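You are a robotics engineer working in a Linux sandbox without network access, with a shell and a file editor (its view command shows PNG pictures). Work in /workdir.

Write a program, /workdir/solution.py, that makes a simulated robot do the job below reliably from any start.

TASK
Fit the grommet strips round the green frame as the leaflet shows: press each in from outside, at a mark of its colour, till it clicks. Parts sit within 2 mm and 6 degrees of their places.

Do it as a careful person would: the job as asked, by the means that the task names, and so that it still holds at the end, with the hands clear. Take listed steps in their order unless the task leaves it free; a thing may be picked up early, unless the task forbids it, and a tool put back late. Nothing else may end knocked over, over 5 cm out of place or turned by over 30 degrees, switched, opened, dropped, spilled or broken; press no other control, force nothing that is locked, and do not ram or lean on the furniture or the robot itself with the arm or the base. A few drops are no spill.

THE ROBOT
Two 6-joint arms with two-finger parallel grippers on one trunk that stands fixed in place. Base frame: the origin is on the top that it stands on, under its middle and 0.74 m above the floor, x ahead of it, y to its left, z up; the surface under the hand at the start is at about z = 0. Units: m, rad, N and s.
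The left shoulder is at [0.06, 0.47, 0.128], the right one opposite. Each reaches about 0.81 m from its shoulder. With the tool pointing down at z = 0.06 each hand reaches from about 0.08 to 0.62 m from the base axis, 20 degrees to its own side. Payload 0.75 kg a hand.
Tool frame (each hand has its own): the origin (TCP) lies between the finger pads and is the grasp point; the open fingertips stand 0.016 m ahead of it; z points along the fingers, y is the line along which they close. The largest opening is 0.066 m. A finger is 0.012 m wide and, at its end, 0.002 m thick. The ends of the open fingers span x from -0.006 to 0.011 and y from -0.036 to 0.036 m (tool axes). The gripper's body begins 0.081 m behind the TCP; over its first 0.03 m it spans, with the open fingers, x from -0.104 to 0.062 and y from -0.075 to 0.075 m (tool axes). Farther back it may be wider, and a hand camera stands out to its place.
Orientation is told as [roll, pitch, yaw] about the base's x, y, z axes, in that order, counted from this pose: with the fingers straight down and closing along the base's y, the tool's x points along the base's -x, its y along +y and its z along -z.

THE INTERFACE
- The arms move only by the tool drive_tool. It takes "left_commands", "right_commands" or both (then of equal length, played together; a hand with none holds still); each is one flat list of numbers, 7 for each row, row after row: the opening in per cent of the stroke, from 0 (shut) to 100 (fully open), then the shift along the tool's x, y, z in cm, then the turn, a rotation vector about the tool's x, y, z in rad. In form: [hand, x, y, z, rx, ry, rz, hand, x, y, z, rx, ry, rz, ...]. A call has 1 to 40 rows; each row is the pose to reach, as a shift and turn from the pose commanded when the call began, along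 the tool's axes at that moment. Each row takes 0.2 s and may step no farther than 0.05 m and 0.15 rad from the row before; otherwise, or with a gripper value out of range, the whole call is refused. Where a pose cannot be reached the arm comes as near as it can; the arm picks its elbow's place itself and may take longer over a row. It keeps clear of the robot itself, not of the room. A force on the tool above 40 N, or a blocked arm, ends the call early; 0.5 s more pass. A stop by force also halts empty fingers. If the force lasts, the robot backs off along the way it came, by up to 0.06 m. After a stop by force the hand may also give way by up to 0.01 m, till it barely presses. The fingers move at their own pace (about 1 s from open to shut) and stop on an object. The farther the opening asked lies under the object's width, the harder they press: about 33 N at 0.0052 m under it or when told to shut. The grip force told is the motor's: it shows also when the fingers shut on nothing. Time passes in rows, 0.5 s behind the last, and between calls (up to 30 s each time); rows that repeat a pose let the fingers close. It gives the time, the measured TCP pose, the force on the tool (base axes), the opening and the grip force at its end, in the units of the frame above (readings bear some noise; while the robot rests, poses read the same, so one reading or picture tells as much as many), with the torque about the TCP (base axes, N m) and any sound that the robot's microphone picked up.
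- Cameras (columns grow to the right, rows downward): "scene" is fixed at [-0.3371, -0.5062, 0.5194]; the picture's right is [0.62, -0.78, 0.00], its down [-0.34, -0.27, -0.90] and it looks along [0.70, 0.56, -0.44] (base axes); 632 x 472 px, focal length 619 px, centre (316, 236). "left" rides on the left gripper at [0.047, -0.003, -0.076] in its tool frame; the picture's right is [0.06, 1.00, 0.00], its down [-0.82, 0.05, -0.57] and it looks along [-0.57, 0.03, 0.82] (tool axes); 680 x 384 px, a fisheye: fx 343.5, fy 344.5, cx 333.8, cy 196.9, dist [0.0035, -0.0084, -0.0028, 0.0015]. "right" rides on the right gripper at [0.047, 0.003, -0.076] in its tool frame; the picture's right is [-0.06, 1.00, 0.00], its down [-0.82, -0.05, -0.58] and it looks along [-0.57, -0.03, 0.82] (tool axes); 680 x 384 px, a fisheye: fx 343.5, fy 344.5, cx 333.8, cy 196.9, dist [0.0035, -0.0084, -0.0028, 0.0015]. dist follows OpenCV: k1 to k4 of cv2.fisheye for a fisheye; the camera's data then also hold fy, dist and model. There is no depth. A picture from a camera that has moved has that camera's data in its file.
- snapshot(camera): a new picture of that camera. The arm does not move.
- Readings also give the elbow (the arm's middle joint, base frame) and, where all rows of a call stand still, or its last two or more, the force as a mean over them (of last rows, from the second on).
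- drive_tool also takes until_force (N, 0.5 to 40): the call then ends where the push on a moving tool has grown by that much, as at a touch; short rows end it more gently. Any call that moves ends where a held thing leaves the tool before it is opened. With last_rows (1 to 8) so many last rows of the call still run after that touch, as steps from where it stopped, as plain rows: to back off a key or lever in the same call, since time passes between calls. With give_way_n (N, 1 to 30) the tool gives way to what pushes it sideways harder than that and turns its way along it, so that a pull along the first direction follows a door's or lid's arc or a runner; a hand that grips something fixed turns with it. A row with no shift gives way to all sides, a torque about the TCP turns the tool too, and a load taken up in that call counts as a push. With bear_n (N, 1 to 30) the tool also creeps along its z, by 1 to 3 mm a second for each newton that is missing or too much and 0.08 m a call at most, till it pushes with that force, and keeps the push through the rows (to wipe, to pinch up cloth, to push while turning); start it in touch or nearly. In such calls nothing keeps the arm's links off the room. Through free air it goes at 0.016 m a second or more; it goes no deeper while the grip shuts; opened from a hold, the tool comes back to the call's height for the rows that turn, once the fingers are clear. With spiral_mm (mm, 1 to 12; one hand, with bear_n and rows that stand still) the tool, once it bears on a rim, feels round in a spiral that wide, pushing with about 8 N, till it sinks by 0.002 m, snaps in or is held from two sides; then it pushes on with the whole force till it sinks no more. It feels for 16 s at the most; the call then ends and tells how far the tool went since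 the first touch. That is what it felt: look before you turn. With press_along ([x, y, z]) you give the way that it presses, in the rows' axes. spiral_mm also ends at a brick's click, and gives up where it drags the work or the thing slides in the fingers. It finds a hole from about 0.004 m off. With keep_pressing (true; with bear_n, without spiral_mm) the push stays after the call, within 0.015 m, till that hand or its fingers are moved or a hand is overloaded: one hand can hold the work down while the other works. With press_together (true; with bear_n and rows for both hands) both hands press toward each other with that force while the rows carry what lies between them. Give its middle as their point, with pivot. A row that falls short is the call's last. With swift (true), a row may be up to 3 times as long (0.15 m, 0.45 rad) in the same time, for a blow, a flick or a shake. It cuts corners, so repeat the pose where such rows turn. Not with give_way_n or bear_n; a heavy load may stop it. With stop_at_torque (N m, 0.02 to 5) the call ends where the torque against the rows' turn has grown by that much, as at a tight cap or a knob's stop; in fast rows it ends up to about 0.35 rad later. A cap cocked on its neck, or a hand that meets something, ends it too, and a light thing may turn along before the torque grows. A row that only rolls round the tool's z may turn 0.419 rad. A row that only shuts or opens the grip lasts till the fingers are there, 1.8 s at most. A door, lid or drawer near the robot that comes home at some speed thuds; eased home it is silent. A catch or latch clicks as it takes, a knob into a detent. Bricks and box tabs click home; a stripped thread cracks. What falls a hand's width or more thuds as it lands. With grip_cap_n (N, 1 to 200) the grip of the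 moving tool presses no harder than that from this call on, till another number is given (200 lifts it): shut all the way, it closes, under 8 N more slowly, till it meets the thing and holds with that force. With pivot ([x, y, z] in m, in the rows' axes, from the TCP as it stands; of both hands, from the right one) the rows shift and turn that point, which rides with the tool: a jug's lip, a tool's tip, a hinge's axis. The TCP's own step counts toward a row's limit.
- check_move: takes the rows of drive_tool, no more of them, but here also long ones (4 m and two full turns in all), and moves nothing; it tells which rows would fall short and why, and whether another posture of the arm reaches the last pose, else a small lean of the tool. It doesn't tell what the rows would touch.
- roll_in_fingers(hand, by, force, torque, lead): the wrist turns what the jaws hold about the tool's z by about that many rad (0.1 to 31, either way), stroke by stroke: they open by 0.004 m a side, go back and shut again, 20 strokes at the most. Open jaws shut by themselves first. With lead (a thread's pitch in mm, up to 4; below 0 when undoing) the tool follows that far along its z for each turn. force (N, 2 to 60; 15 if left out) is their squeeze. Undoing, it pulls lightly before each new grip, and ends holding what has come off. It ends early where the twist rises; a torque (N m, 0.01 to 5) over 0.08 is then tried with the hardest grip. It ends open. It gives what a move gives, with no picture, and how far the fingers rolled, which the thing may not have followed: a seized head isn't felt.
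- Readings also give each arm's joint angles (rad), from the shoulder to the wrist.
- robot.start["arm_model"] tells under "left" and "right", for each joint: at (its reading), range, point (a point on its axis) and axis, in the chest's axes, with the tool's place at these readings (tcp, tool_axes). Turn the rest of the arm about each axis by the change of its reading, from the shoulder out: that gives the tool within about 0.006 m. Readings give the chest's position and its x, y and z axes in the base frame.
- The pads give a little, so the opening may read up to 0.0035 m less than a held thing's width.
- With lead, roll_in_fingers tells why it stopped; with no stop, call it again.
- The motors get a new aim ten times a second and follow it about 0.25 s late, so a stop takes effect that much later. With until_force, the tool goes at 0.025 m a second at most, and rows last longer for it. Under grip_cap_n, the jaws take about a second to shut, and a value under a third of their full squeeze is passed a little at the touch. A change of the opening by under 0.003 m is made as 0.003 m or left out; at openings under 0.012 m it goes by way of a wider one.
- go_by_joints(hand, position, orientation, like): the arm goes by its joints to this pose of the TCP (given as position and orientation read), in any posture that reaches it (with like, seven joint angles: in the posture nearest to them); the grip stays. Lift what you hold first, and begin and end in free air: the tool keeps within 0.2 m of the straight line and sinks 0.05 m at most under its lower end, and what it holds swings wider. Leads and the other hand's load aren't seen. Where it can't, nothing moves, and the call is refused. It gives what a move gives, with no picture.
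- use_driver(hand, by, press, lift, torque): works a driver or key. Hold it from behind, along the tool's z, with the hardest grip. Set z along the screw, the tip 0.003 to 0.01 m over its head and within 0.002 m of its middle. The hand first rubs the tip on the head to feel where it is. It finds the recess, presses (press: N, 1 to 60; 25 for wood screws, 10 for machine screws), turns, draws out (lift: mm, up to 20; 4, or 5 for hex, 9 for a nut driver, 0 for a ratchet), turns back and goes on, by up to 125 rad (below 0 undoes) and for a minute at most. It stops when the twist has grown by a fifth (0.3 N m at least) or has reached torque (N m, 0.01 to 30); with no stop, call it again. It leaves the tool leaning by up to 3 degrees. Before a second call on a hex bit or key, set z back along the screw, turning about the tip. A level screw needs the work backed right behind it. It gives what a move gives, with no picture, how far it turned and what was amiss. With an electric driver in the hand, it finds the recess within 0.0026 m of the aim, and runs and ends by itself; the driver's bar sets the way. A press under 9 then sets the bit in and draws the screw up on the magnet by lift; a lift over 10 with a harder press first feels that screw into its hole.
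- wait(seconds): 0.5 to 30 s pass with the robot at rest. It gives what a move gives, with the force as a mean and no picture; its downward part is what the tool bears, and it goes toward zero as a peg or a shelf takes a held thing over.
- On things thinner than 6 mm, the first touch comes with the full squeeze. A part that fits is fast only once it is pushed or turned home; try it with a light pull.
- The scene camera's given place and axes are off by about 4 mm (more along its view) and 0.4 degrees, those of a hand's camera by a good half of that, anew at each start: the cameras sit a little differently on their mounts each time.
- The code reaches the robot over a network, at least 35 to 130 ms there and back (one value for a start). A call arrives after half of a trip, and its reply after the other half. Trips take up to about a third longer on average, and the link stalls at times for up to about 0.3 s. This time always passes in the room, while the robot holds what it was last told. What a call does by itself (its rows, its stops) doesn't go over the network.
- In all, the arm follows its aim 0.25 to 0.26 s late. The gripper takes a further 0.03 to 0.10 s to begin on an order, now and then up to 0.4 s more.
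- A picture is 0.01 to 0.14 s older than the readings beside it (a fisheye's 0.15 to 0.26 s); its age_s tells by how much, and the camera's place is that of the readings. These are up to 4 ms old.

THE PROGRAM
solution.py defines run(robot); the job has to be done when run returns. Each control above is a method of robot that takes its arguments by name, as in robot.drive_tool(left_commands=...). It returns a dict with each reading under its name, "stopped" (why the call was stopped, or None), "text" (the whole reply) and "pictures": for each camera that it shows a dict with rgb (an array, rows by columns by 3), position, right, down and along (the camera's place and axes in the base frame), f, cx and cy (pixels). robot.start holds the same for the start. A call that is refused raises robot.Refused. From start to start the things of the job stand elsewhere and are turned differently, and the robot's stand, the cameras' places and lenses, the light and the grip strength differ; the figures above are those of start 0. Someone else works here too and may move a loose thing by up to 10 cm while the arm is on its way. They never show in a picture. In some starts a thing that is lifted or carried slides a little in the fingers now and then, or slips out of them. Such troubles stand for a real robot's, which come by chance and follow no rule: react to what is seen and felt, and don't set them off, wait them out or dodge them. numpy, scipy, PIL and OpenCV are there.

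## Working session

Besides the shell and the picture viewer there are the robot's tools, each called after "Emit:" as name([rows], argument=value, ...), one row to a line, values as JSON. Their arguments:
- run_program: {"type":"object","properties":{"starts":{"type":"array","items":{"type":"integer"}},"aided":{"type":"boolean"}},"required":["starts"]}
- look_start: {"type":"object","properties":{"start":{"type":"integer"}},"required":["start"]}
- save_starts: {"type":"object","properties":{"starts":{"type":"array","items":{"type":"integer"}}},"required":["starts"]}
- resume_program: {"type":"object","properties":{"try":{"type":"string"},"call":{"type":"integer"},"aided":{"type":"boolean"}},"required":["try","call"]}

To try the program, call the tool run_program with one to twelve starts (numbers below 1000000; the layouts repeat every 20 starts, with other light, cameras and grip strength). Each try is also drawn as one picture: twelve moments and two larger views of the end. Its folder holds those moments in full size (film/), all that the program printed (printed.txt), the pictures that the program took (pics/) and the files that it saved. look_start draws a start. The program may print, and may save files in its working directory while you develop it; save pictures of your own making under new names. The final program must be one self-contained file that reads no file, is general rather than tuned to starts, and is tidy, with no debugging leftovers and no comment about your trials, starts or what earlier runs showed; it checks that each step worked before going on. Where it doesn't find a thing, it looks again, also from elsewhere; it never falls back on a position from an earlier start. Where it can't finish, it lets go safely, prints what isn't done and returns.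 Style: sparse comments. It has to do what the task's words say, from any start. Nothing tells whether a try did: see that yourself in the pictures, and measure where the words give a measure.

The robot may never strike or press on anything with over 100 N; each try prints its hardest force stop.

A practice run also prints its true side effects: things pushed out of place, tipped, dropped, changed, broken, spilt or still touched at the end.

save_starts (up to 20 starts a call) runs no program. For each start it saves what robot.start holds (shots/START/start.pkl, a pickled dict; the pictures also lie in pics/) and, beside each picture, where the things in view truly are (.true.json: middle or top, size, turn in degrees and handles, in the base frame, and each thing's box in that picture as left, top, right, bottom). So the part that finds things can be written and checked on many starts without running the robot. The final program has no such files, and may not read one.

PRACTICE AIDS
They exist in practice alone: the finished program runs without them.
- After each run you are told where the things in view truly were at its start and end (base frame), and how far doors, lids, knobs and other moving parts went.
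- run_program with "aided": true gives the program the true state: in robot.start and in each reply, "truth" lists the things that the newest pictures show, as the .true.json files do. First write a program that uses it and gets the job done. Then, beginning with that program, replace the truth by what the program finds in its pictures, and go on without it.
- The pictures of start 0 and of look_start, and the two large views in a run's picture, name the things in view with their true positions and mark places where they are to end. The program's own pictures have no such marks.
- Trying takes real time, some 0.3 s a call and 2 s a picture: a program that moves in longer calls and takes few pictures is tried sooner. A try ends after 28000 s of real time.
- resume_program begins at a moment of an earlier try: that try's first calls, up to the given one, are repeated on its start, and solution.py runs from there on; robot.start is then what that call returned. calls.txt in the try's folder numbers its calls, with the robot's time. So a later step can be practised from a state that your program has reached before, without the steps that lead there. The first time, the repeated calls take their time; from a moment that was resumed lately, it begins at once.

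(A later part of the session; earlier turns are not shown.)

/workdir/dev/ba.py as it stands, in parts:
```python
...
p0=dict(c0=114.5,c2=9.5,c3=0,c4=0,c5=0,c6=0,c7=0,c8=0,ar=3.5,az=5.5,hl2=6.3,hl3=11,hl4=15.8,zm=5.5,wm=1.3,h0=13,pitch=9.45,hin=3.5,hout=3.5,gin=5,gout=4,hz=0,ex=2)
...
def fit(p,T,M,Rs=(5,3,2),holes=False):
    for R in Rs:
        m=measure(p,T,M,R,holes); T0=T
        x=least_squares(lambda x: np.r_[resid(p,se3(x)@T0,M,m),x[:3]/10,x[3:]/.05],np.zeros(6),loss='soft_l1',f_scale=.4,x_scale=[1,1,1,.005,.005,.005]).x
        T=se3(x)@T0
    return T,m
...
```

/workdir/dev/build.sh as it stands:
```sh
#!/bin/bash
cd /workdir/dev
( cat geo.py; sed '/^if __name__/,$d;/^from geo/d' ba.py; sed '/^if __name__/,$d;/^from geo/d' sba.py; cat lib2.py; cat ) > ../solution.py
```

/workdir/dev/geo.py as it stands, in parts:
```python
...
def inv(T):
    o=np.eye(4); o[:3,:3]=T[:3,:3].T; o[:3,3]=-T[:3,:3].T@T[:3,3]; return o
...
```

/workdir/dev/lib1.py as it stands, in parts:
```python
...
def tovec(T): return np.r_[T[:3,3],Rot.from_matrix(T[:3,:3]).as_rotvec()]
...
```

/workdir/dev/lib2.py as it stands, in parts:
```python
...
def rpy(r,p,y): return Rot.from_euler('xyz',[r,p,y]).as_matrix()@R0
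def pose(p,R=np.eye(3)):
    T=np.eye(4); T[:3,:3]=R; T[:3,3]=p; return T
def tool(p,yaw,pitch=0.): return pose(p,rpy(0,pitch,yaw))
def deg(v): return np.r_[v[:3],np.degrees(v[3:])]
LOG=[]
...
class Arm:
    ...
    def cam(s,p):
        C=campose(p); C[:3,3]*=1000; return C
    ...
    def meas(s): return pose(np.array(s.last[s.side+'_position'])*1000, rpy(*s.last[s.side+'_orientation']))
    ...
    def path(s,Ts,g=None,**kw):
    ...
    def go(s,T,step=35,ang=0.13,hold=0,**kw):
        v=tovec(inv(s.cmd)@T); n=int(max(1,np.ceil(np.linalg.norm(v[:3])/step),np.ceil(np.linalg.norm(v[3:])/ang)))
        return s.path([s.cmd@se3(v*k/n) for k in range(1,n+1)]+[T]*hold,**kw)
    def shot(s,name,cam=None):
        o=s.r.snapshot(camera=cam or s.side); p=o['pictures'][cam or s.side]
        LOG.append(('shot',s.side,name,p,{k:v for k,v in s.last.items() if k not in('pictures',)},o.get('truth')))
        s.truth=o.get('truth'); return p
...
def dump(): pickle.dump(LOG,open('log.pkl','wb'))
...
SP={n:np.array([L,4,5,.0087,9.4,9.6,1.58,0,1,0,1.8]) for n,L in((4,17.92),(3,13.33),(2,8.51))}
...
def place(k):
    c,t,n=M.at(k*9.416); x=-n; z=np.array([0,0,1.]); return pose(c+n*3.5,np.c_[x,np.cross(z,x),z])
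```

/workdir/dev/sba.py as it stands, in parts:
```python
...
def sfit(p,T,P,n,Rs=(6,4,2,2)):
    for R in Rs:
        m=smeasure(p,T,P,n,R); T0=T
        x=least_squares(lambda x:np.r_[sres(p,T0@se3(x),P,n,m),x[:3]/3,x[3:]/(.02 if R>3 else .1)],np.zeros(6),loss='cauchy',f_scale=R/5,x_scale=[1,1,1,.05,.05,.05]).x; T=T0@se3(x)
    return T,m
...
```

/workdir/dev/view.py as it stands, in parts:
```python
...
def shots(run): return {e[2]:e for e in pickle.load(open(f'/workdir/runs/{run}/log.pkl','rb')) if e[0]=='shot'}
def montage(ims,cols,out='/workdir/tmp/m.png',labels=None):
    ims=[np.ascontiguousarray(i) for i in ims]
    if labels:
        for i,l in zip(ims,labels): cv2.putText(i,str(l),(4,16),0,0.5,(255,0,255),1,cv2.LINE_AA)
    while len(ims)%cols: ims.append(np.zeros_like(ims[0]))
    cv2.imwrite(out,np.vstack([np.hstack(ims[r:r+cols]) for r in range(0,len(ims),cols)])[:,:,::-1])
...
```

View /workdir/tmp/m.png

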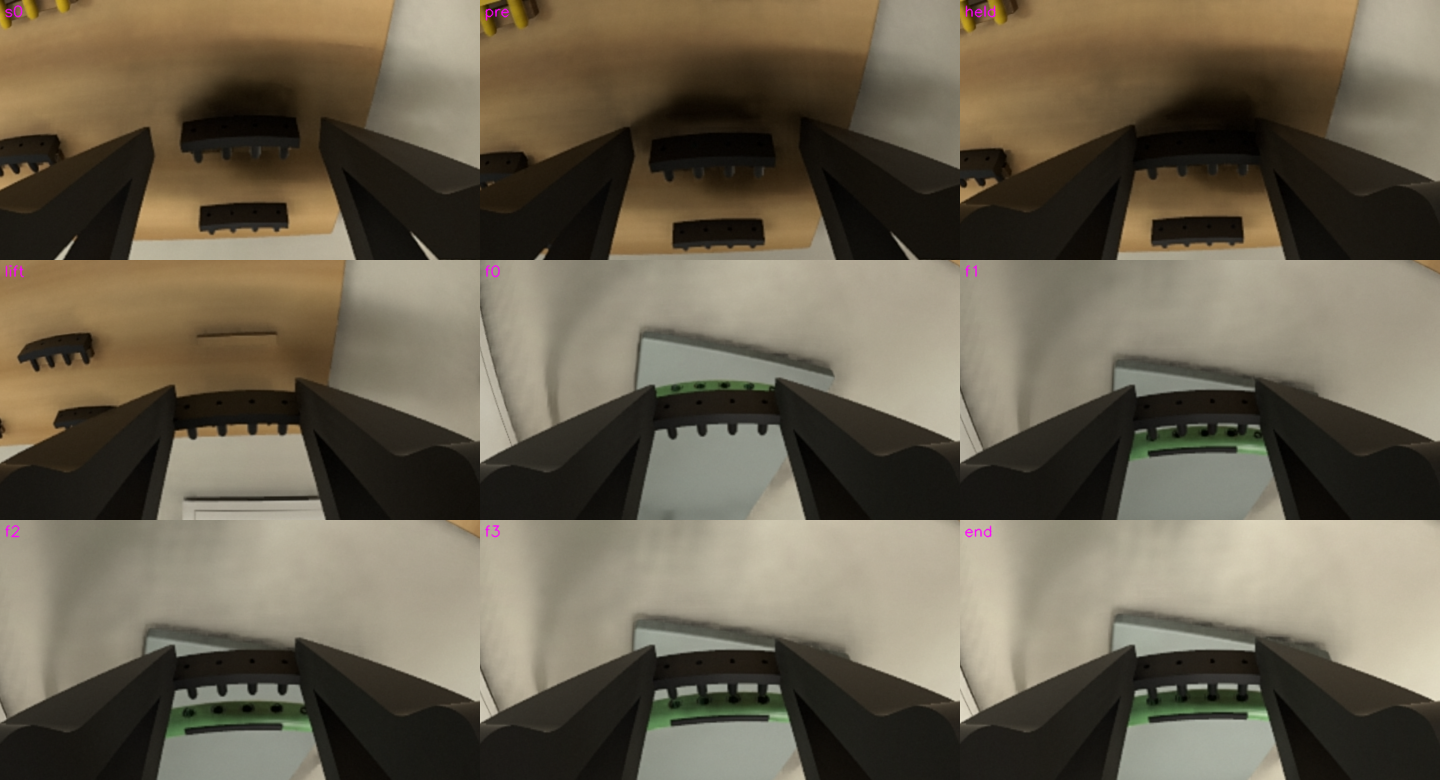

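```bash
cd /workdir; tail -3 runs/012_start0/calls.txt | cut -c1-200; cd dev; ./build.sh <<'EOF'
def run(robot):
  try:
    d=np.array([-.955,0,.296]); p0=None
    for i in range(16):
        r=robot.drive_tool(right_commands=[0,*(d*(.2 if i else 0)),0,0,0]*2); T=pose(np.array(r['right_position'])*1000,rpy(*r['right_orientation']))
        if p0 is None: p0=T@inv(tool([0,0,0],0,-.3)); 
        print(i*2,p0[:3,:3].T@(T[:3,3]-p0[:3,3]),p0[:3,:3].T@r['right_force'],r['right_gripper_width'],r['stopped'],[l for l in r['text'].split('\n') if not l.startswith(('left','right','chest','t:'))])
        o=robot.snapshot(camera='right'); LOG.append(('shot','right',str(i*2),o['pictures']['right'],r,o.get('truth')))
  finally: dump()
EOF
```

```text
54 55.1 s drive_tool
55 56.2 s drive_tool
56 56.3 s snapshot
```

Emit:
resume_program(try="012_start0", call=55)

```text
start 0: the program ran to its end; ended at 74 s after 32 calls; force stops 0; side effects: rim strip6 is still touched; picture: runs/013_start0/film.png
truly, at the start (base frame, m): frame jig middle [0.34, 0.309, 0.049], turned -90.0 degrees; short grommet strip middle [0.278, -0.312, 0.013], turned -87.0 degrees; short grommet strip middle [0.275, -0.25, 0.013], turned -87.0 degrees; medium grommet strip middle [0.336, -0.309, 0.013], turned -87.0 degrees; medium grommet strip middle [0.333, -0.247, 0.013], turned -87.0 degrees; long grommet strip middle [0.393, -0.295, 0.013], turned -87.0 degrees; long grommet strip middle [0.388, -0.213, 0.013], turned -87.0 degrees; long grommet strip middle [0.384, -0.131, 0.013], turned -87.0 degrees; long grommet strip middle [0.438, -0.292, 0.013], turned -87.0 degrees; long grommet strip middle [0.433, -0.21, 0.013], turned -87.0 degrees; long grommet strip middle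 [0.428, -0.129, 0.013], turned -87.0 degrees; medium grommet strip middle [0.329, -0.185, 0.013], turned -87.0 degrees; medium grommet strip middle [0.326, -0.123, 0.013], turned -87.0 degrees; short grommet strip middle [0.271, -0.188, 0.013], turned -87.0 degrees; short grommet strip middle [0.268, -0.127, 0.013], turned -87.0 degrees; grommet strip board middle [0.34, -0.216, 0.006], turned -87.0 degrees
truly, at the end (base frame, m): frame jig middle [0.34, 0.309, 0.049], turned -90.0 degrees; short grommet strip middle [0.278, -0.312, 0.013], turned -87.0 degrees; short grommet strip middle [0.275, -0.25, 0.013], turned -87.0 degrees; medium grommet strip middle [0.336, -0.309, 0.013], turned -87.0 degrees; medium grommet strip middle [0.333, -0.247, 0.013], turned -87.0 degrees; long grommet strip middle [0.393, -0.295, 0.013], turned -87.0 degrees; long grommet strip middle [0.388, -0.213, 0.013], turned -87.0 degrees; long grommet strip middle [0.372, -0.018, 0.093], turned 15.0 degrees; long grommet strip middle [0.438, -0.292, 0.013], turned -87.0 degrees; long grommet strip middle [0.433, -0.21, 0.013], turned -87.0 degrees; long grommet strip middle [0.428, -0.129, 0.013], turned -87.0 degrees; medium grommet strip middle [0.329, -0.185, 0.013], turned -87.0 degrees; medium grommet strip middle [0.326, -0.123, 0.013], turned -87.0 degrees; short grommet strip middle [0.271, -0.188, 0.013], turned -87.0 degrees; short grommet strip middle [0.268, -0.127, 0.013], turned -87.0 degrees; grommet strip board middle [0.34, -0.216, 0.006], turned -87.0 degrees
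0 [0. 0. 0.] [ 2.79 -3.67 -1.88] 0.0348 None []
2 [-0.03 -0.09  0.3 ] [-0.18  0.63 -2.92] 0.0348 None []
4 [ 0.49 -0.73  1.82] [-3.58  6.08 -3.58] 0.0348 None []
6 [ 1.21 -1.71  4.45] [-5.53  5.91 -1.61] 0.0348 None []
8 [ 2.59 -1.85  5.78] [-6.91  8.44 -2.08] 0.0348 None []
10 [ 4.63 -1.74  8.31] [-8.16  9.9  -3.03] 0.0348 None []
12 [ 6.93 -2.03  8.66] [-7.95  9.66 -1.32] 0.0348 None []
14 [ 8.18 -2.36  9.09] [-8.82  9.47 -1.83] 0.0348 None []
16 [10.66 -2.41  8.73] [-7.4  10.12 -2.22] 0.0348 None []
18 [11.71 -3.1   8.76] [-9.87 10.17 -1.96] 0.0348 None []
20 [11.64 -3.4   8.57] [-9.28 12.39 -1.9 ] 0.0348 None []
22 [11.6  -4.74  7.99] [-12.1   12.74  -1.35] 0.0348 None []
24 [11.58 -4.84  7.99] [-13.42  14.02  -1.2 ] 0.0348 None []
26 [11.67 -5.28  8.  ] [-16.16  15.8   -0.68] 0.0348 None []
28 [11.52 -5.44  8.  ] [-15.83  17.48  -0.3 ] 0.0348 None []
30 [11.61 -5.88  8.01] [-18.67  18.14   0.54] 0.0348 None []
```

```bash
cd /workdir/dev; ./build.sh <<'EOF'
def run(robot):
  try:
    d=np.array([-.955,0,.296]); p0=None
    for i,kw in enumerate([{},dict(bear_n=15,spiral_mm=3,press_along=list(d)),dict(bear_n=25,press_along=list(d))]):
        r=robot.drive_tool(right_commands=[0,0,0,0,0,0,0]*(10 if i else 2),**kw); T=pose(np.array(r['right_position'])*1000,rpy(*r['right_orientation']))
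        if p0 is None: p0=T@inv(tool([0,0,0],0,-.3)); 
        print(r['t'],p0[:3,:3].T@(T[:3,3]-p0[:3,3]),p0[:3,:3].T@r['right_force'],r['right_gripper_width'],r['stopped'],[l for l in r['text'].split('\n') if not l.startswith(('left','right','chest','t:'))])
        o=robot.snapshot(camera='right'); LOG.append(('shot','right',str(i*2),o['pictures']['right'],r,o.get('truth')))
  finally: dump()
EOF
```

```text
(no output)
```

Emit:
resume_program(try="012_start0", call=55)

```text
start 0: the program ran to its end; ended at 79 s after 6 calls; force stops 0; side effects: rim strip6 is still touched; picture: runs/014_start0/film.png
truly, at the start (base frame, m): frame jig middle [0.34, 0.309, 0.049], turned -90.0 degrees; short grommet strip middle [0.278, -0.312, 0.013], turned -87.0 degrees; short grommet strip middle [0.275, -0.25, 0.013], turned -87.0 degrees; medium grommet strip middle [0.336, -0.309, 0.013], turned -87.0 degrees; medium grommet strip middle [0.333, -0.247, 0.013], turned -87.0 degrees; long grommet strip middle [0.393, -0.295, 0.013], turned -87.0 degrees; long grommet strip middle [0.388, -0.213, 0.013], turned -87.0 degrees; long grommet strip middle [0.384, -0.131, 0.013], turned -87.0 degrees; long grommet strip middle [0.438, -0.292, 0.013], turned -87.0 degrees; long grommet strip middle [0.433, -0.21, 0.013], turned -87.0 degrees; long grommet strip middle [0.428, -0.129, 0.013], turned -87.0 degrees; medium grommet strip middle [0.329, -0.185, 0.013], turned -87.0 degrees; medium grommet strip middle [0.326, -0.123, 0.013], turned -87.0 degrees; short grommet strip middle [0.271, -0.188, 0.013], turned -87.0 degrees; short grommet strip middle [0.268, -0.127, 0.013], turned -87.0 degrees; grommet strip board middle [0.34, -0.216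, 0.006], turned -87.0 degrees
truly, at the end (base frame, m): frame jig middle [0.34, 0.309, 0.049], turned -90.0 degrees; short grommet strip middle [0.278, -0.312, 0.013], turned -87.0 degrees; short grommet strip middle [0.275, -0.25, 0.013], turned -87.0 degrees; medium grommet strip middle [0.336, -0.309, 0.013], turned -87.0 degrees; medium grommet strip middle [0.333, -0.247, 0.013], turned -87.0 degrees; long grommet strip middle [0.388, -0.213, 0.013], turned -87.0 degrees; long grommet strip middle [0.318, 0.092, 0.097], turned 21.0 degrees; long grommet strip middle [0.438, -0.292, 0.013], turned -87.0 degrees; long grommet strip middle [0.433, -0.21, 0.013], turned -87.0 degrees; long grommet strip middle [0.428, -0.129, 0.013], turned -87.0 degrees; medium grommet strip middle [0.329, -0.185, 0.013], turned -87.0 degrees; medium grommet strip middle [0.326, -0.123, 0.013], turned -87.0 degrees; short grommet strip middle [0.271, -0.188, 0.013], turned -87.0 degrees; short grommet strip middle [0.268, -0.127, 0.013], turned -87.0 degrees; grommet leaflet middle [0.614, 0.044, 0.133], turned -88.0 degrees; grommet strip board middle [0.34, -0.216, 0.006], turned -87.0 degrees
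57.2 [0. 0. 0.] [ 2.79 -3.67 -1.88] 0.0348 None []
75.9 [75.96 16.97 14.27] [-8.06  8.86 -1.61] 0.0348 None ['the right tool went since the first touch: [-0.0382, 0.0569, 0.0053]']
78.6 [136.57  17.55  14.28] [-8.8   9.15 -1.93] 0.0348 None []
```

```bash
cd /workdir/dev; python3 -c "
from view import *
S=shots('013_start0'); ks=['0','4','6','10','16','30']; S2=shots('014_start0')
f=lambda e:cv2.resize((255*(e[3]['rgb'][100:240,230:440]/255.)**.7).astype(np.uint8),None,fx=2.2,fy=2.2,interpolation=cv2.INTER_CUBIC)
montage([f(S[k]) for k in ks]+[f(e) for e in S2.values()],3,labels=ks+list(S2))
"
```

```text
(no output)
```

View /workdir/tmp/m.png

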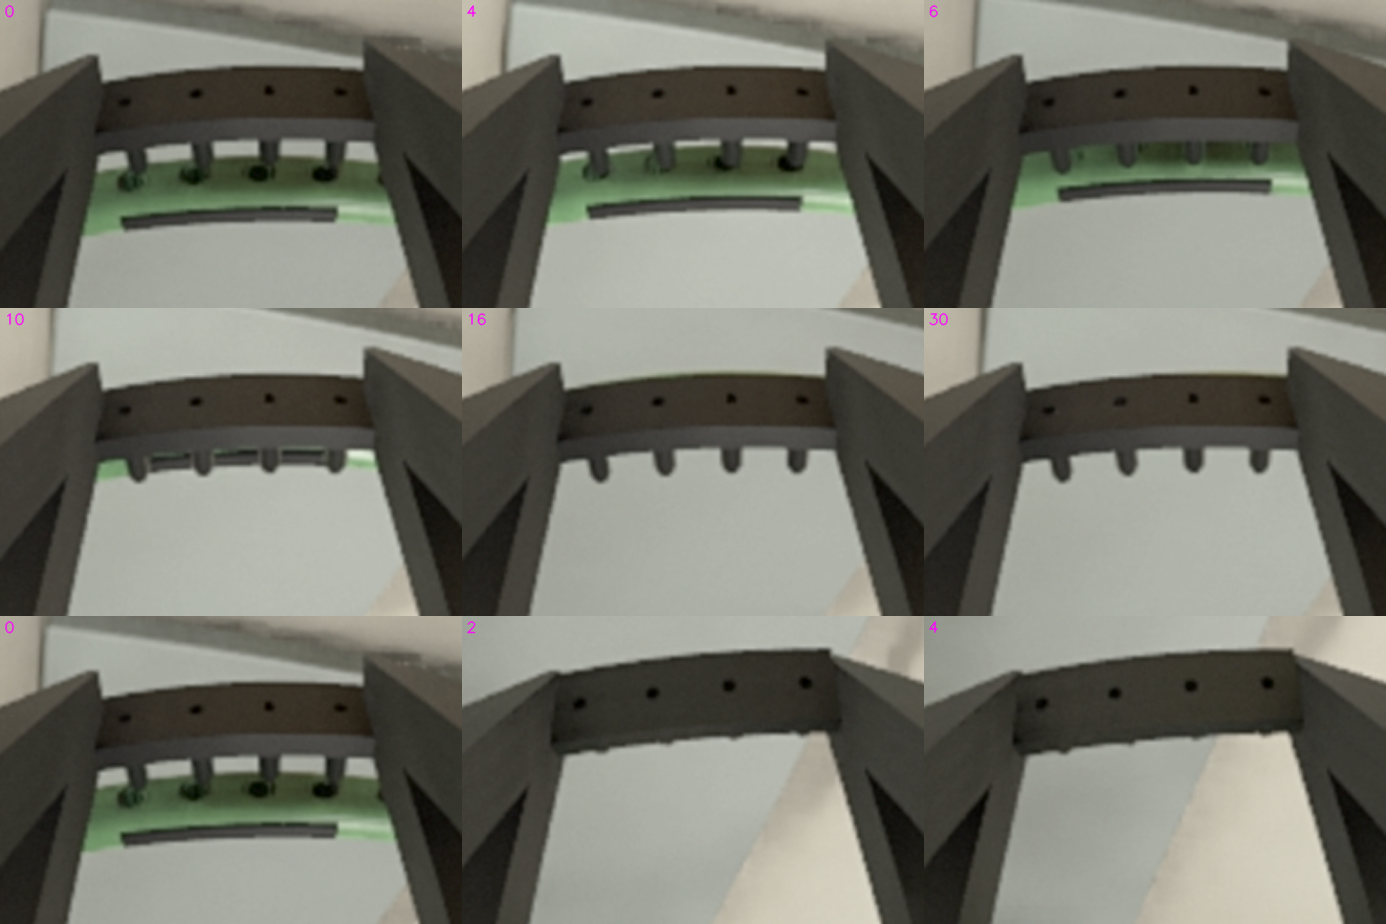

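```bash
cd /workdir/dev; cat > state.py <<'EOF'
import sys,pickle,base64
run,side=sys.argv[1:3]; st=pickle.load(open('../shots/%s/start.pkl'%run.split('start')[1],'rb'))
for p in st['pictures'].values(): p.pop('rgb')
L=pickle.load(open(f'../runs/{run}/log.pkl','rb')); e=[e for e in L if e[0]=='move' and e[1]==side][-1]
print("import base64\nST,CMD,LAST=pickle.loads(base64.b64decode(%r))"%base64.b64encode(pickle.dumps((st,e[2],e[5]))))
print('''def resume(robot,side,g):
    class R: start=ST
    A=Arm(R,side,g); A.r=robot; A.cmd=CMD; A.last=LAST; return A
def extra(r): return [l for l in r['text'].split('\\n') if not l.startswith(('left','right','chest','t:'))]''')
EOF
(python3 state.py 012_start0 right; cat <<'EOF'
def run(robot):
  try:
    A=resume(robot,'right',0); n=4; G=tool([1,0,-.8],0,-.3)@pose([-.5,-.77,-15.2]); H=inv(A.X)@inv(G); F=pose([341.36,94.66,81.36],Rot.from_rotvec(np.radians([-1.48,.45,-.78])).as_matrix()); P=place(35)
    def look(nm):
        nonlocal F,H
        p=A.shot(nm); C=A.cam(p); T,m=fit(p,inv(C)@F,M,(3,2),holes=True); F=C@T; H,ms=sfit(p,H,SP[n],n,(3,2,2)); v=tovec(inv(T@P)@H); return deg(v)
    print(look('0')); S=F@P; base=A.cmd; T0=A.meas()
    at=lambda x,y=0,z=0: pose(S[:3,:3]@[x,y,z])@base
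    rel=lambda: S[:3,:3].T@(A.meas()[:3,3]-T0[:3,3])
    for rows in (2,4,8,16):
        for i in range(5):
            A.go(at(-28,0,-7),hold=1); a=rel(); A.path([at(-28+24*k/rows,0,-7) for k in range(1,rows+1)]+[at(-4,0,-7)]); print(rows,a,rel(),look('r') if i==0 else '')
  finally: dump()
EOF
) | ./build.sh
```

```text
(no output)
```

Emit:
resume_program(try="012_start0", call=55)

```text
start 0: the program ran to its end; ended at 124 s after 45 calls; force stops 0; side effects: rim strip6 is still touched; picture: runs/015_start0/film.png
truly, at the start (base frame, m): frame jig middle [0.34, 0.309, 0.049], turned -90.0 degrees; short grommet strip middle [0.278, -0.312, 0.013], turned -87.0 degrees; short grommet strip middle [0.275, -0.25, 0.013], turned -87.0 degrees; medium grommet strip middle [0.336, -0.309, 0.013], turned -87.0 degrees; medium grommet strip middle [0.333, -0.247, 0.013], turned -87.0 degrees; long grommet strip middle [0.393, -0.295, 0.013], turned -87.0 degrees; long grommet strip middle [0.388, -0.213, 0.013], turned -87.0 degrees; long grommet strip middle [0.384, -0.131, 0.013], turned -87.0 degrees; long grommet strip middle [0.438, -0.292, 0.013], turned -87.0 degrees; long grommet strip middle [0.433, -0.21, 0.013], turned -87.0 degrees; long grommet strip middle [0.428, -0.129, 0.013], turned -87.0 degrees; medium grommet strip middle [0.329, -0.185, 0.013], turned -87.0 degrees; medium grommet strip middle [0.326, -0.123, 0.013], turned -87.0 degrees; short grommet strip middle [0.271, -0.188, 0.013], turned -87.0 degrees; short grommet strip middle [0.268, -0.127, 0.013], turned -87.0 degrees; grommet strip board middle [0.34, -0.216, 0.006], turned -87.0 degrees
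truly, at the end (base frame, m): frame jig middle [0.34, 0.309, 0.049], turned -90.0 degrees; short grommet strip middle [0.278, -0.312, 0.013], turned -87.0 degrees; short grommet strip middle [0.275, -0.25, 0.013], turned -87.0 degrees; medium grommet strip middle [0.336, -0.309, 0.013], turned -87.0 degrees; medium grommet strip middle [0.333, -0.247, 0.013], turned -87.0 degrees; long grommet strip middle [0.393, -0.295, 0.013], turned -87.0 degrees; long grommet strip middle [0.388, -0.213, 0.013], turned -87.0 degrees; long grommet strip middle [0.374, -0.04, 0.087], turned 15.0 degrees; long grommet strip middle [0.438, -0.292, 0.013], turned -87.0 degrees; long grommet strip middle [0.433, -0.21, 0.013], turned -87.0 degrees; long grommet strip middle [0.428, -0.129, 0.013], turned -87.0 degrees; medium grommet strip middle [0.329, -0.185, 0.013], turned -87.0 degrees; medium grommet strip middle [0.326, -0.123, 0.013], turned -87.0 degrees; short grommet strip middle [0.271, -0.188, 0.013], turned -87.0 degrees; short grommet strip middle [0.268, -0.127, 0.013], turned -87.0 degrees; grommet strip board middle [0.34, -0.216, 0.006], turned -87.0 degrees
[-10.73   0.06  -0.51  -0.51  -0.4    0.02]
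2 [-29.2   -2.04  -5.91] [-9.16  0.25  1.56] [-20.51   0.86   1.45  -1.06  -1.08  -0.17]
2 [-28.5  -1.7  -5.9] [-9.29  0.18  1.66] 
2 [-29.12  -1.65  -5.52] [-8.81  0.06  2.07] 
2 [-28.55  -1.07  -6.02] [-8.63 -0.09  1.68] 
2 [-29.36  -1.91  -6.42] [-8.95 -0.52  1.98] 
4 [-29.04  -1.77  -5.71] [-9.5  -1.41  2.28] [-21.05  -0.94   2.2   -0.89  -1.15  -0.2 ]
4 [-28.07  -2.01  -5.59] [-10.31  -1.     2.05] 
4 [-29.19  -2.05  -6.31] [-9.74 -1.26  1.57] 
4 [-29.37  -1.9   -6.12] [-9.66 -0.45  1.96] 
4 [-28.91  -1.71  -6.01] [-9.05 -0.91  1.99] 
8 [-28.79  -2.04  -5.9 ] [-9.68 -1.37  1.98] [-21.17  -0.84   1.97  -1.27  -0.99  -0.58]
8 [-28.22  -2.3   -6.48] [-9.23 -1.58  2.39] 
8 [-28.16  -2.41  -6.08] [-9.9  -1.01  1.97] 
8 [-29.42  -2.5   -5.91] [-9.89 -0.9   2.46] 
8 [-28.91  -1.29  -5.92] [-9.81 -1.14  1.37] 
16 [-28.51  -1.4   -6.51] [-10.03  -1.9    2.18] [-21.34  -1.25   2.19  -0.81  -1.02  -0.33]
16 [-28.93  -1.81  -6.21] [-9.8  -1.03  1.87] 
16 [-28.85  -1.93  -6.31] [-9.97 -1.19  2.77] 
16 [-28.79  -1.11  -5.22] [-9.86 -2.04  2.49] 
16 [-28.99  -1.58  -5.82] [-9.97 -1.3   1.87]
```

```bash
cd /workdir/dev; cat > pre012.py <<'EOF'
def setup(robot):
    global A,look,at,rel,S
    A=resume(robot,'right',0); n=4; G=tool([1,0,-.8],0,-.3)@pose([-.5,-.77,-15.2]); H=inv(A.X)@inv(G); F=pose([341.36,94.66,81.36],Rot.from_rotvec(np.radians([-1.48,.45,-.78])).as_matrix()); P=place(35)
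    def look(nm,upd=True):
        nonlocal F,H
        p=A.shot(nm); C=A.cam(p); T=inv(C)@F
        if upd: T,m=fit(p,T,M,(3,2),holes=True); F=C@T
        H,ms=sfit(p,H,SP[n],n,(3,2,2)); v=tovec(inv(T@P)@H); return deg(v)
    print(look('0')); S=F@P; base=A.cmd; T0=A.meas()
    at=lambda x,y=0,z=0: pose(S[:3,:3]@[x,y,z])@base
    rel=lambda: S[:3,:3].T@(A.meas()[:3,3]-T0[:3,3])+[-10.9,0,-.5]
EOF
(python3 state.py 012_start0 right; cat pre012.py - <<'EOF'
def run(robot):
  try:
    setup(robot); y,z=1,-8.4
    A.go(at(-28,y,z),hold=1); A.go(at(-2,y,z),step=6,hold=1); print(rel(),look('a'))
    for x in range(1,50,3):
        r=A.go(at(x,y,z),hold=1); print(x,rel(),S[:3,:3].T@r['right_force'],look(str(x),x<8),extra(r))
        if r['stopped']: break
  finally: dump()
EOF
) | ./build.sh
```

```text
(no output)
```

Emit:
resume_program(try="012_start0", call=55)

```text
start 0: the program ran to its end; ended at 76 s after 32 calls; force stops 1, the hardest at 40 N; side effects: rim strip6 is still touched; picture: runs/016_start0/film.png
truly, at the start (base frame, m): frame jig middle [0.34, 0.309, 0.049], turned -90.0 degrees; short grommet strip middle [0.278, -0.312, 0.013], turned -87.0 degrees; short grommet strip middle [0.275, -0.25, 0.013], turned -87.0 degrees; medium grommet strip middle [0.336, -0.309, 0.013], turned -87.0 degrees; medium grommet strip middle [0.333, -0.247, 0.013], turned -87.0 degrees; long grommet strip middle [0.393, -0.295, 0.013], turned -87.0 degrees; long grommet strip middle [0.388, -0.213, 0.013], turned -87.0 degrees; long grommet strip middle [0.384, -0.131, 0.013], turned -87.0 degrees; long grommet strip middle [0.438, -0.292, 0.013], turned -87.0 degrees; long grommet strip middle [0.433, -0.21, 0.013], turned -87.0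 degrees; long grommet strip middle [0.428, -0.129, 0.013], turned -87.0 degrees; medium grommet strip middle [0.329, -0.185, 0.013], turned -87.0 degrees; medium grommet strip middle [0.326, -0.123, 0.013], turned -87.0 degrees; short grommet strip middle [0.271, -0.188, 0.013], turned -87.0 degrees; short grommet strip middle [0.268, -0.127, 0.013], turned -87.0 degrees; grommet strip board middle [0.34, -0.216, 0.006], turned -87.0 degrees
truly, at the end (base frame, m): frame jig middle [0.34, 0.309, 0.049], turned -90.0 degrees; short grommet strip middle [0.278, -0.312, 0.013], turned -87.0 degrees; short grommet strip middle [0.275, -0.25, 0.013], turned -87.0 degrees; medium grommet strip middle [0.336, -0.309, 0.013], turned -87.0 degrees; medium grommet strip middle [0.333, -0.247, 0.013], turned -87.0 degrees; long grommet strip middle [0.393, -0.295, 0.013], turned -87.0 degrees; long grommet strip middle [0.388, -0.213, 0.013], turned -87.0 degrees; long grommet strip middle [0.371, -0.02, 0.085], turned 15.0 degrees; long grommet strip middle [0.438, -0.292, 0.013], turned -87.0 degrees; long grommet strip middle [0.433, -0.21, 0.013], turned -87.0 degrees; long grommet strip middle [0.428, -0.129, 0.013], turned -87.0 degrees; medium grommet strip middle [0.329, -0.185, 0.013], turned -87.0 degrees; medium grommet strip middle [0.326, -0.123, 0.013], turned -87.0 degrees; short grommet strip middle [0.271, -0.188, 0.013], turned -87.0 degrees; short grommet strip middle [0.268, -0.127, 0.013], turned -87.0 degrees; grommet strip board middle [0.34, -0.216, 0.006], turned -87.0 degrees
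[-10.73   0.06  -0.51  -0.51  -0.4    0.02]
[-19.17   0.02   0.29] [-19.43   0.27   0.54  -1.05  -1.11  -0.25]
1 [-15.67  -0.04   0.08] [-7.32  9.34 -1.46] [-16.05   0.14   0.31  -0.9   -0.99  -0.17] []
4 [-12.35   0.48   0.35] [-7.53  9.7  -1.57] [-12.59   0.88   0.46  -0.63  -0.79   0.13] []
7 [-9.44 -0.25  0.24] [-7.11  9.28 -2.05] [-10.    -0.06   0.13  -1.55  -3.72  -0.69] []
10 [-6.83 -0.6  -0.18] [-7.19 10.64 -1.68] [-7.73 -0.01  0.43 -1.32 -2.46 -0.65] []
13 [-4.18  0.07 -0.53] [-8.28  9.58 -1.69] [-5.35  0.47  0.45  1.13 -2.63  1.44] []
16 [-0.84 -0.55 -0.03] [-8.5  10.65 -2.51] [-4.    0.63  2.55  2.19 -2.43  2.13] []
19 [-0.54 -0.63 -0.42] [-10.18  12.32  -1.38] [-5.05  0.7   4.04  6.1  -2.57  4.82] []
22 [-0.45 -0.65 -0.32] [-12.83  13.52   0.43] [-6.77  1.52  5.48 -4.83 -8.53 -4.4 ] []
25 [-0.38 -0.77 -0.22] [-18.32  18.93   1.89] [-6.75  1.1   5.49 -6.42 -8.08 -5.59] []
28 [-0.3  -0.9  -0.31] [-19.6   21.32   2.31] [-6.32  1.06  5.27 -6.47 -7.58 -5.69] []
31 [-0.23 -1.02 -0.31] [-22.7   22.92   2.41] [-5.95  0.71  5.21 -5.5  -7.12 -5.  ] []
34 [-0.04 -1.07 -0.3 ] [-25.63  24.71   4.9 ] [-5.88  0.84  5.07 -5.54 -7.12 -5.  ] []
37 [ 0.14 -2.04 -0.48] [-29.01  25.66   5.1 ] [-5.91 -0.18  5.58 -5.31 -6.29 -4.6 ] []
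STOP stopped in row 2 (right hand): the force on the tool passed its limit at 40 N (the readings are from after the stop); the commanded pose is now the measured one
40 [-0.1  -3.01 -0.57] [ 1.77 -3.82  1.82] [-7.87 -0.71  7.63 -4.66 -0.9  -4.67] ['stops so far: 1, the hardest at 40 N', 'stopped in row 2 (right hand): the force on the tool passed its limit at 40 N (the readings are from after the stop); the commanded pose is now the measured one']
```

```bash
cd /workdir/dev; cat >> view.py <<'EOF'
def zoom(e,box=(230,100,440,240),z=2.2,gam=.7): return cv2.resize((255*(e[3]['rgb'][box[1]:box[3],box[0]:box[2]]/255.)**gam).astype(np.uint8),None,fx=z,fy=z,interpolation=cv2.INTER_CUBIC)
EOF
python3 -c "
from view import *
S=shots('016_start0'); ks=list(S)[3:15]
montage([zoom(S[k],z=1.7) for k in ks],4,labels=ks)
"
```

```text
(no output)
```

View /workdir/tmp/m.png

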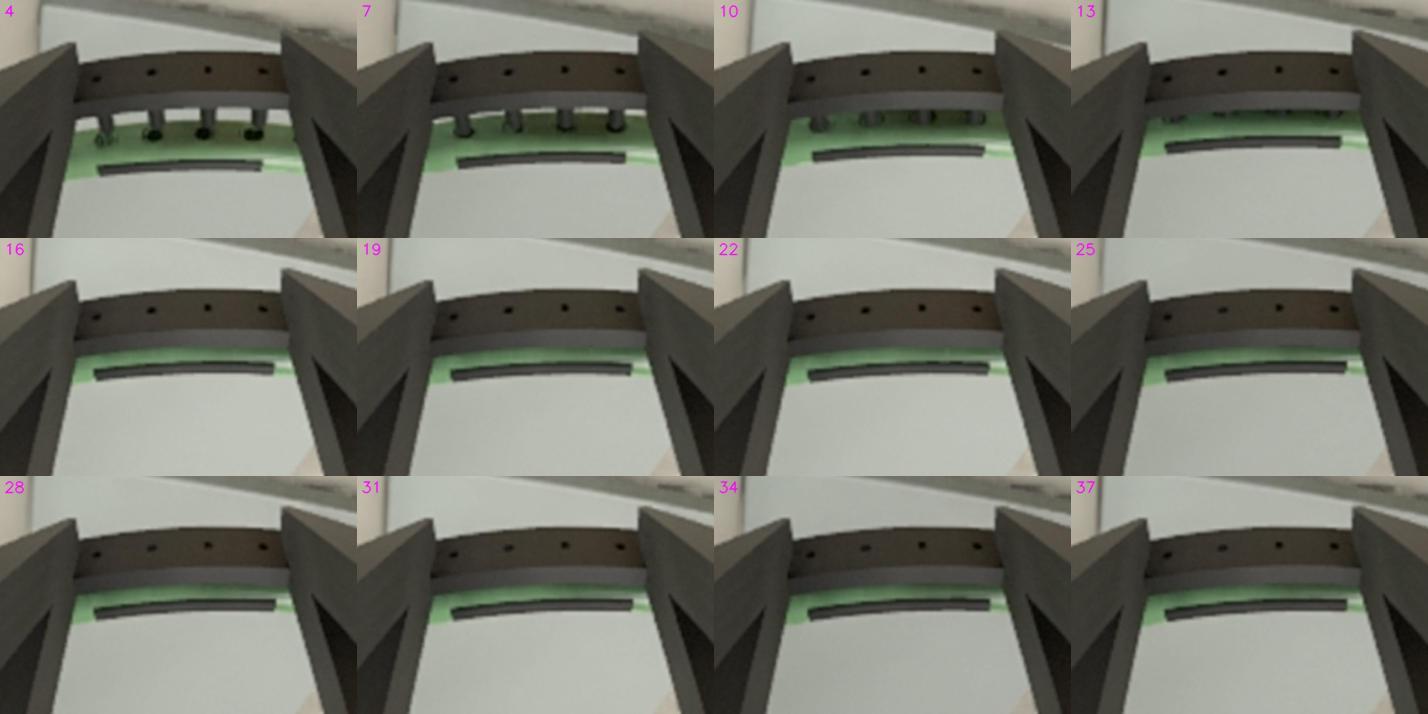

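```bash
cd /workdir; tail -36 runs/016_start0/calls.txt | cut -c1-60 | tr '\n' ';'; cd dev; ./build.sh <<'EOF'
def run(robot):
  try:
    d=np.array([-.955,0,.296]); p0=None
    for i,(g,kw) in enumerate([(0,{}),(0,dict(bear_n=8,press_along=list(d))),(0,dict(bear_n=15,press_along=list(d))),(0,dict(bear_n=25,press_along=list(d))),(70,{})]):
        r=robot.drive_tool(right_commands=[g,0,0,0,0,0,0]*(10 if i else 2),**kw); T=pose(np.array(r['right_position'])*1000,rpy(*r['right_orientation']))
        if p0 is None: p0=T@inv(tool([0,0,0],0,-.3)); 
        print(r['t'],p0[:3,:3].T@(T[:3,3]-p0[:3,3]),p0[:3,:3].T@r['right_force'],r['right_gripper_width'],r['stopped'],[l for l in r['text'].split('\n') if not l.startswith(('left','right','chest','t:'))])
        o=robot.snapshot(camera='right'); LOG.append(('shot','right',str(i),o['pictures']['right'],r,o.get('truth')))
        print([(t['centre'],t['yaw'],t['tilt']) for t in o['truth'] if 'long' in t['name'] and t['centre'][1]>-.1])
  finally: dump()
EOF
```

```text
52 52.7 s snapshot;53 54.1 s drive_tool;54 55.1 s drive_tool;55 56.2 s drive_tool;56 56.3 s snapshot;57 57.4 s drive_tool;58 59.2 s drive_tool;59 59.3 s snapshot;60 60.5 s drive_tool;61 60.5 s snapshot;62 61.9 s drive_tool;63 61.9 s snapshot;64 63.1 s drive_tool;65 63.2 s snapshot;66 64.3 s drive_tool;67 64.3 s snapshot;68 65.4 s drive_tool;69 65.5 s snapshot;70 66.6 s drive_tool;71 66.6 s snapshot;72 67.8 s drive_tool;73 67.9 s snapshot;74 69.3 s drive_tool;75 69.3 s snapshot;76 70.4 s drive_tool;77 70.5 s snapshot;78 71.8 s drive_tool;79 71.8 s snapshot;80 72.9 s drive_tool;81 73.0 s snapshot;82 74.0 s drive_tool;83 74.1 s snapshot;84 75.2 s drive_tool;85 75.3 s snapshot;86 76.3 s drive_tool;87 76.4 s snapshot;
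```

Emit:
resume_program(try="016_start0", call=70, aided=true)

```text
start 0: the program ran to its end; ended at 77 s after 10 calls; force stops 1, the hardest at 40 N; side effects: none; picture: runs/017_start0/film.png
truly, at the start (base frame, m): frame jig middle [0.34, 0.309, 0.049], turned -90.0 degrees; short grommet strip middle [0.278, -0.312, 0.013], turned -87.0 degrees; short grommet strip middle [0.275, -0.25, 0.013], turned -87.0 degrees; medium grommet strip middle [0.336, -0.309, 0.013], turned -87.0 degrees; medium grommet strip middle [0.333, -0.247, 0.013], turned -87.0 degrees; long grommet strip middle [0.393, -0.295, 0.013], turned -87.0 degrees; long grommet strip middle [0.388, -0.213, 0.013], turned -87.0 degrees; long grommet strip middle [0.384, -0.131, 0.013], turned -87.0 degrees; long grommet strip middle [0.438, -0.292, 0.013], turned -87.0 degrees; long grommet strip middle [0.433, -0.21, 0.013], turned -87.0 degrees; long grommet strip middle [0.428, -0.129, 0.013], turned -87.0 degrees; medium grommet strip middle [0.329, -0.185, 0.013], turned -87.0 degrees; medium grommet strip middle [0.326, -0.123, 0.013], turned -87.0 degrees; short grommet strip middle [0.271, -0.188, 0.013], turned -87.0 degrees; short grommet strip middle [0.268, -0.127, 0.013], turned -87.0 degrees; grommet strip board middle [0.34, -0.216, 0.006], turned -87.0 degrees
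truly, at the end (base frame, m): frame jig middle [0.34, 0.309, 0.049], turned -90.0 degrees; short grommet strip middle [0.278, -0.312, 0.013], turned -87.0 degrees; short grommet strip middle [0.275, -0.25, 0.013], turned -87.0 degrees; medium grommet strip middle [0.336, -0.309, 0.013], turned -87.0 degrees; medium grommet strip middle [0.333, -0.247, 0.013], turned -87.0 degrees; long grommet strip middle [0.393, -0.295, 0.013], turned -87.0 degrees; long grommet strip middle [0.388, -0.213, 0.013], turned -87.0 degrees; long grommet strip middle [0.372, -0.019, 0.085], turned 15.0 degrees; long grommet strip middle [0.438, -0.292, 0.013], turned -87.0 degrees; long grommet strip middle [0.433, -0.21, 0.013], turned -87.0 degrees; long grommet strip middle [0.428, -0.129, 0.013], turned -87.0 degrees; medium grommet strip middle [0.329, -0.185, 0.013], turned -87.0 degrees; medium grommet strip middle [0.326, -0.123, 0.013], turned -87.0 degrees; short grommet strip middle [0.271, -0.188, 0.013], turned -87.0 degrees; short grommet strip middle [0.268, -0.127, 0.013], turned -87.0 degrees; grommet strip board middle [0.34, -0.216, 0.006], turned -87.0 degrees
67.5 [0. 0. 0.] [-7.63 10.27 -2.11] 0.0348 None []
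[([0.369, -0.02, 0.085], 15.0, 90)]
70.2 [ 0.56 -0.25 -0.29] [-12.39  11.63   3.65] 0.0348 None []
[([0.369, -0.02, 0.085], 15.0, 90)]
72.9 [ 0.99 -0.57 -0.29] [-25.87  25.72   5.17] 0.0348 None []
[([0.369, -0.02, 0.085], 15.0, 90)]
74.1 [ 0.86 -3.43 -0.48] [ 2.71 -2.67  0.23] 0.0348 stopped in row 3 (right hand): the force on the tool passed its limit at 40 N (the readings are from after the stop); the commanded pose is now the measured one ['stops so far: 1, the hardest at 40 N', 'stopped in row 3 (right hand): the force on the tool passed its limit at 40 N (the readings are from after the stop); the commanded pose is now the measured one']
[([0.372, -0.019, 0.085], 15.0, 90)]
77.2 [ 0.69 -3.29 -0.68] [ 3.72 -5.11  0.55] 0.0458 None ['stops so far: 1, the hardest at 40 N']
[([0.372, -0.019, 0.085], 15.0, 90)]
```

```bash
cd /workdir/dev; python3 -c "
from view import *
S=shots('017_start0'); ks=list(S)
montage([zoom(S[k],box=(190,60,490,260),z=1.6) for k in ks],3,labels=ks)
for k in ks: print([t for t in S[k][5] if 'jig' in t['name']])
print(S['1'][4]['text'])
"
```

```text
[{'name': 'frame jig', 'centre': [0.34, 0.309, 0.049], 'size': [0.668, 0.217, 0.097], 'yaw': -90.0, 'tilt': 0, 'foot_top_z': [0.0, 0.097]}]
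[{'name': 'frame jig', 'centre': [0.34, 0.309, 0.049], 'size': [0.668, 0.217, 0.097], 'yaw': -90.0, 'tilt': 0, 'foot_top_z': [0.0, 0.097]}]
[{'name': 'frame jig', 'centre': [0.34, 0.309, 0.049], 'size': [0.668, 0.217, 0.097], 'yaw': -90.0, 'tilt': 0, 'foot_top_z': [0.0, 0.097]}]
[{'name': 'frame jig', 'centre': [0.34, 0.309, 0.049], 'size': [0.668, 0.217, 0.097], 'yaw': -90.0, 'tilt': 0, 'foot_top_z': [0.0, 0.097]}]
[{'name': 'frame jig', 'centre': [0.34, 0.309, 0.049], 'size': [0.668, 0.217, 0.097], 'yaw': -90.0, 'tilt': 0, 'foot_top_z': [0.0, 0.097]}]
t: 70.2
left_position: [0.2987, 0.3304, 0.2602]
left_orientation: [-0.012, 0.002, 0.002]
left_force: [0.3, -0.6, 1.0]
left_mean force: [0.46, -0.61, 0.05]
left_torque: [-0.02, -0.01, 0.04]
left_gripper_width: 0.066
left_finger_force: 0.0
left_joint angles: [0.522, -0.272, 0.0, 1.754, 0.012, 1.656, 0.524]
left_elbow: [0.04, 0.482, 0.433]
right_position: [0.3713, -0.0293, 0.0979]
right_orientation: [0.019, -0.272, 1.817]
right_force: [-8.1, -14.9, 3.8]
right_mean force: [-11.16, -17.82, 2.2]
right_torque: [0.1, 0.02, 0.06]
right_gripper_width: 0.0348
right_finger_force: 33.7
right_joint angles: [0.871, 0.581, 0.0, 1.176, 0.244, 1.246, -1.012]
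right_elbow: [0.1979, -0.306, 0.346]
right joints allow a turn about the tool's z of: [4.014, -1.92]
chest position: [-0.0001, -0.0, 0.128]
chest axes: [[1.0, 0.0, 0.0001], [0.0, 1.0, 0.0], [-0.0001, 0.0, 1.0]]
```

View /workdir/tmp/m.png

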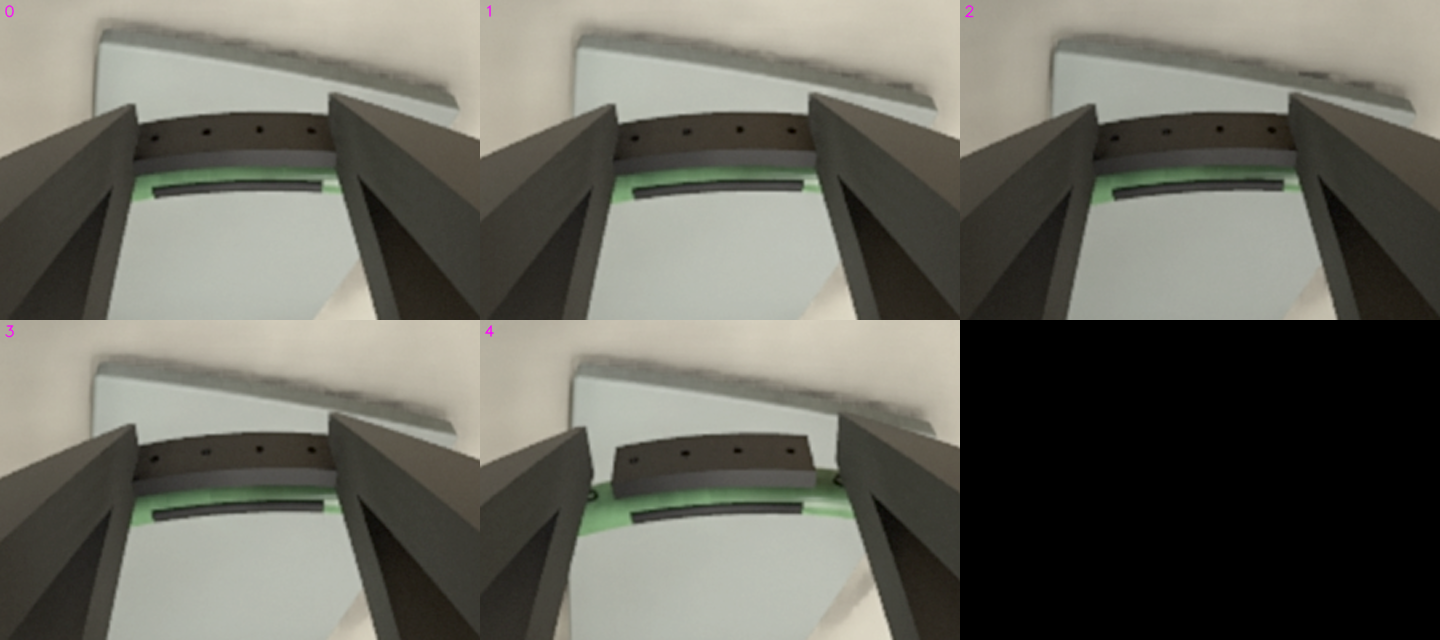

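```bash
cd /workdir/dev; python3 -c "
import pickle
for run in ('016_start0','017_start0','014_start0','011_start0'):
  ks=set()
  for e in pickle.load(open(f'../runs/{run}/log.pkl','rb')):
    r=e[5] if e[0]=='move' else e[4]
    ks|=set(r)
    if any(w in r['text'] for w in('click','sound','hear')): print(run,r['text'])
  print(run,ks)
"
```

```text
016_start0 {'text', 't', "right joints allow a turn about the tool's z of", 'chest axes', 'left_elbow', 'right_force', 'right_torque', 'left_joint angles', 'right_position', 'right_joint angles', 'left_finger_force', 'left_position', 'left_orientation', 'stopped in row 2 (right hand)', 'chest position', 'right_gripper_width', 'right_elbow', 'left_gripper_width', 'left_force', 'right_finger_force', 'stops so far', 'left_torque', 'truth', 'stopped', 'right_orientation'}
017_start0 {'text', 't', "right joints allow a turn about the tool's z of", 'chest axes', 'left_elbow', 'right_force', 'right_torque', 'left_joint angles', 'right_position', 'right_joint angles', 'left_finger_force', 'left_position', 'left_orientation', 'chest position', 'right_gripper_width', 'right_elbow', 'right_mean force', 'left_gripper_width', 'left_force', 'stopped in row 3 (right hand)', 'left_mean force', 'right_finger_force', 'stopped', 'stops so far', 'left_torque', 'truth', 'pictures', 'right_orientation'}
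014_start0 {'the right tool went since the first touch', 'text', 't', "right joints allow a turn about the tool's z of", 'chest axes', 'left_elbow', 'right_force', 'right_torque', 'left_joint angles', 'right_position', 'right_joint angles', 'left_finger_force', 'left_position', 'left_orientation', 'chest position', 'right_gripper_width', 'right_elbow', 'right_mean force', 'left_gripper_width', 'left_force', 'left_mean force', 'right_finger_force', 'stopped', 'left_torque', 'pictures', 'right_orientation'}
011_start0 {'text', 't', "right joints allow a turn about the tool's z of", 'chest axes', 'left_elbow', 'right_force', 'right_torque', 'left_joint angles', 'right_position', 'right_joint angles', 'left_finger_force', 'left_position', 'left_orientation', 'chest position', 'right_gripper_width', 'right_elbow', 'right_mean force', 'left_gripper_width', 'left_force', 'right_finger_force', 'left_mean force', 'left_torque', 'truth', "left joints allow a turn about the tool's z of", 'stopped', 'right_orientation'}
```

```bash
cd /workdir; tail -3 runs/017_start0/calls.txt; cd dev; ./build.sh <<'EOF'
def run(robot):
  try:
    d=np.array([-.955,0,.296]); u=np.array([-.296,0,-.955]); p0=None
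    for i,(g,x,z,n) in enumerate([(70,0,0,1),(70,-18,-2,3),(25,0,0,5),(25,10,-4,3)]+[(25,2.5,0,2)]*14):
        r=robot.drive_tool(right_commands=[g,*((d*x+u*z)/10),0,0,0]*n); T=pose(np.array(r['right_position'])*1000,rpy(*r['right_orientation']))
        if p0 is None: p0=T@inv(tool([0,0,0],0,-.3)); 
        o=robot.snapshot(camera='right'); LOG.append(('shot','right',str(i),o['pictures']['right'],r,o.get('truth')))
        print(i,p0[:3,:3].T@(T[:3,3]-p0[:3,3]),p0[:3,:3].T@r['right_force'],[l for l in r['text'].split('\n') if not l.startswith(('left','right','chest','t:','stops'))],[(t['centre'],t['yaw'],t['tilt']) for t in o['truth'] if 'long' in t['name'] and t['centre'][1]>-.1])
        if r['stopped']: break
  finally: dump()
EOF
```

```text
78 74.2 s snapshot
79 77.2 s drive_tool
80 77.3 s snapshot
```

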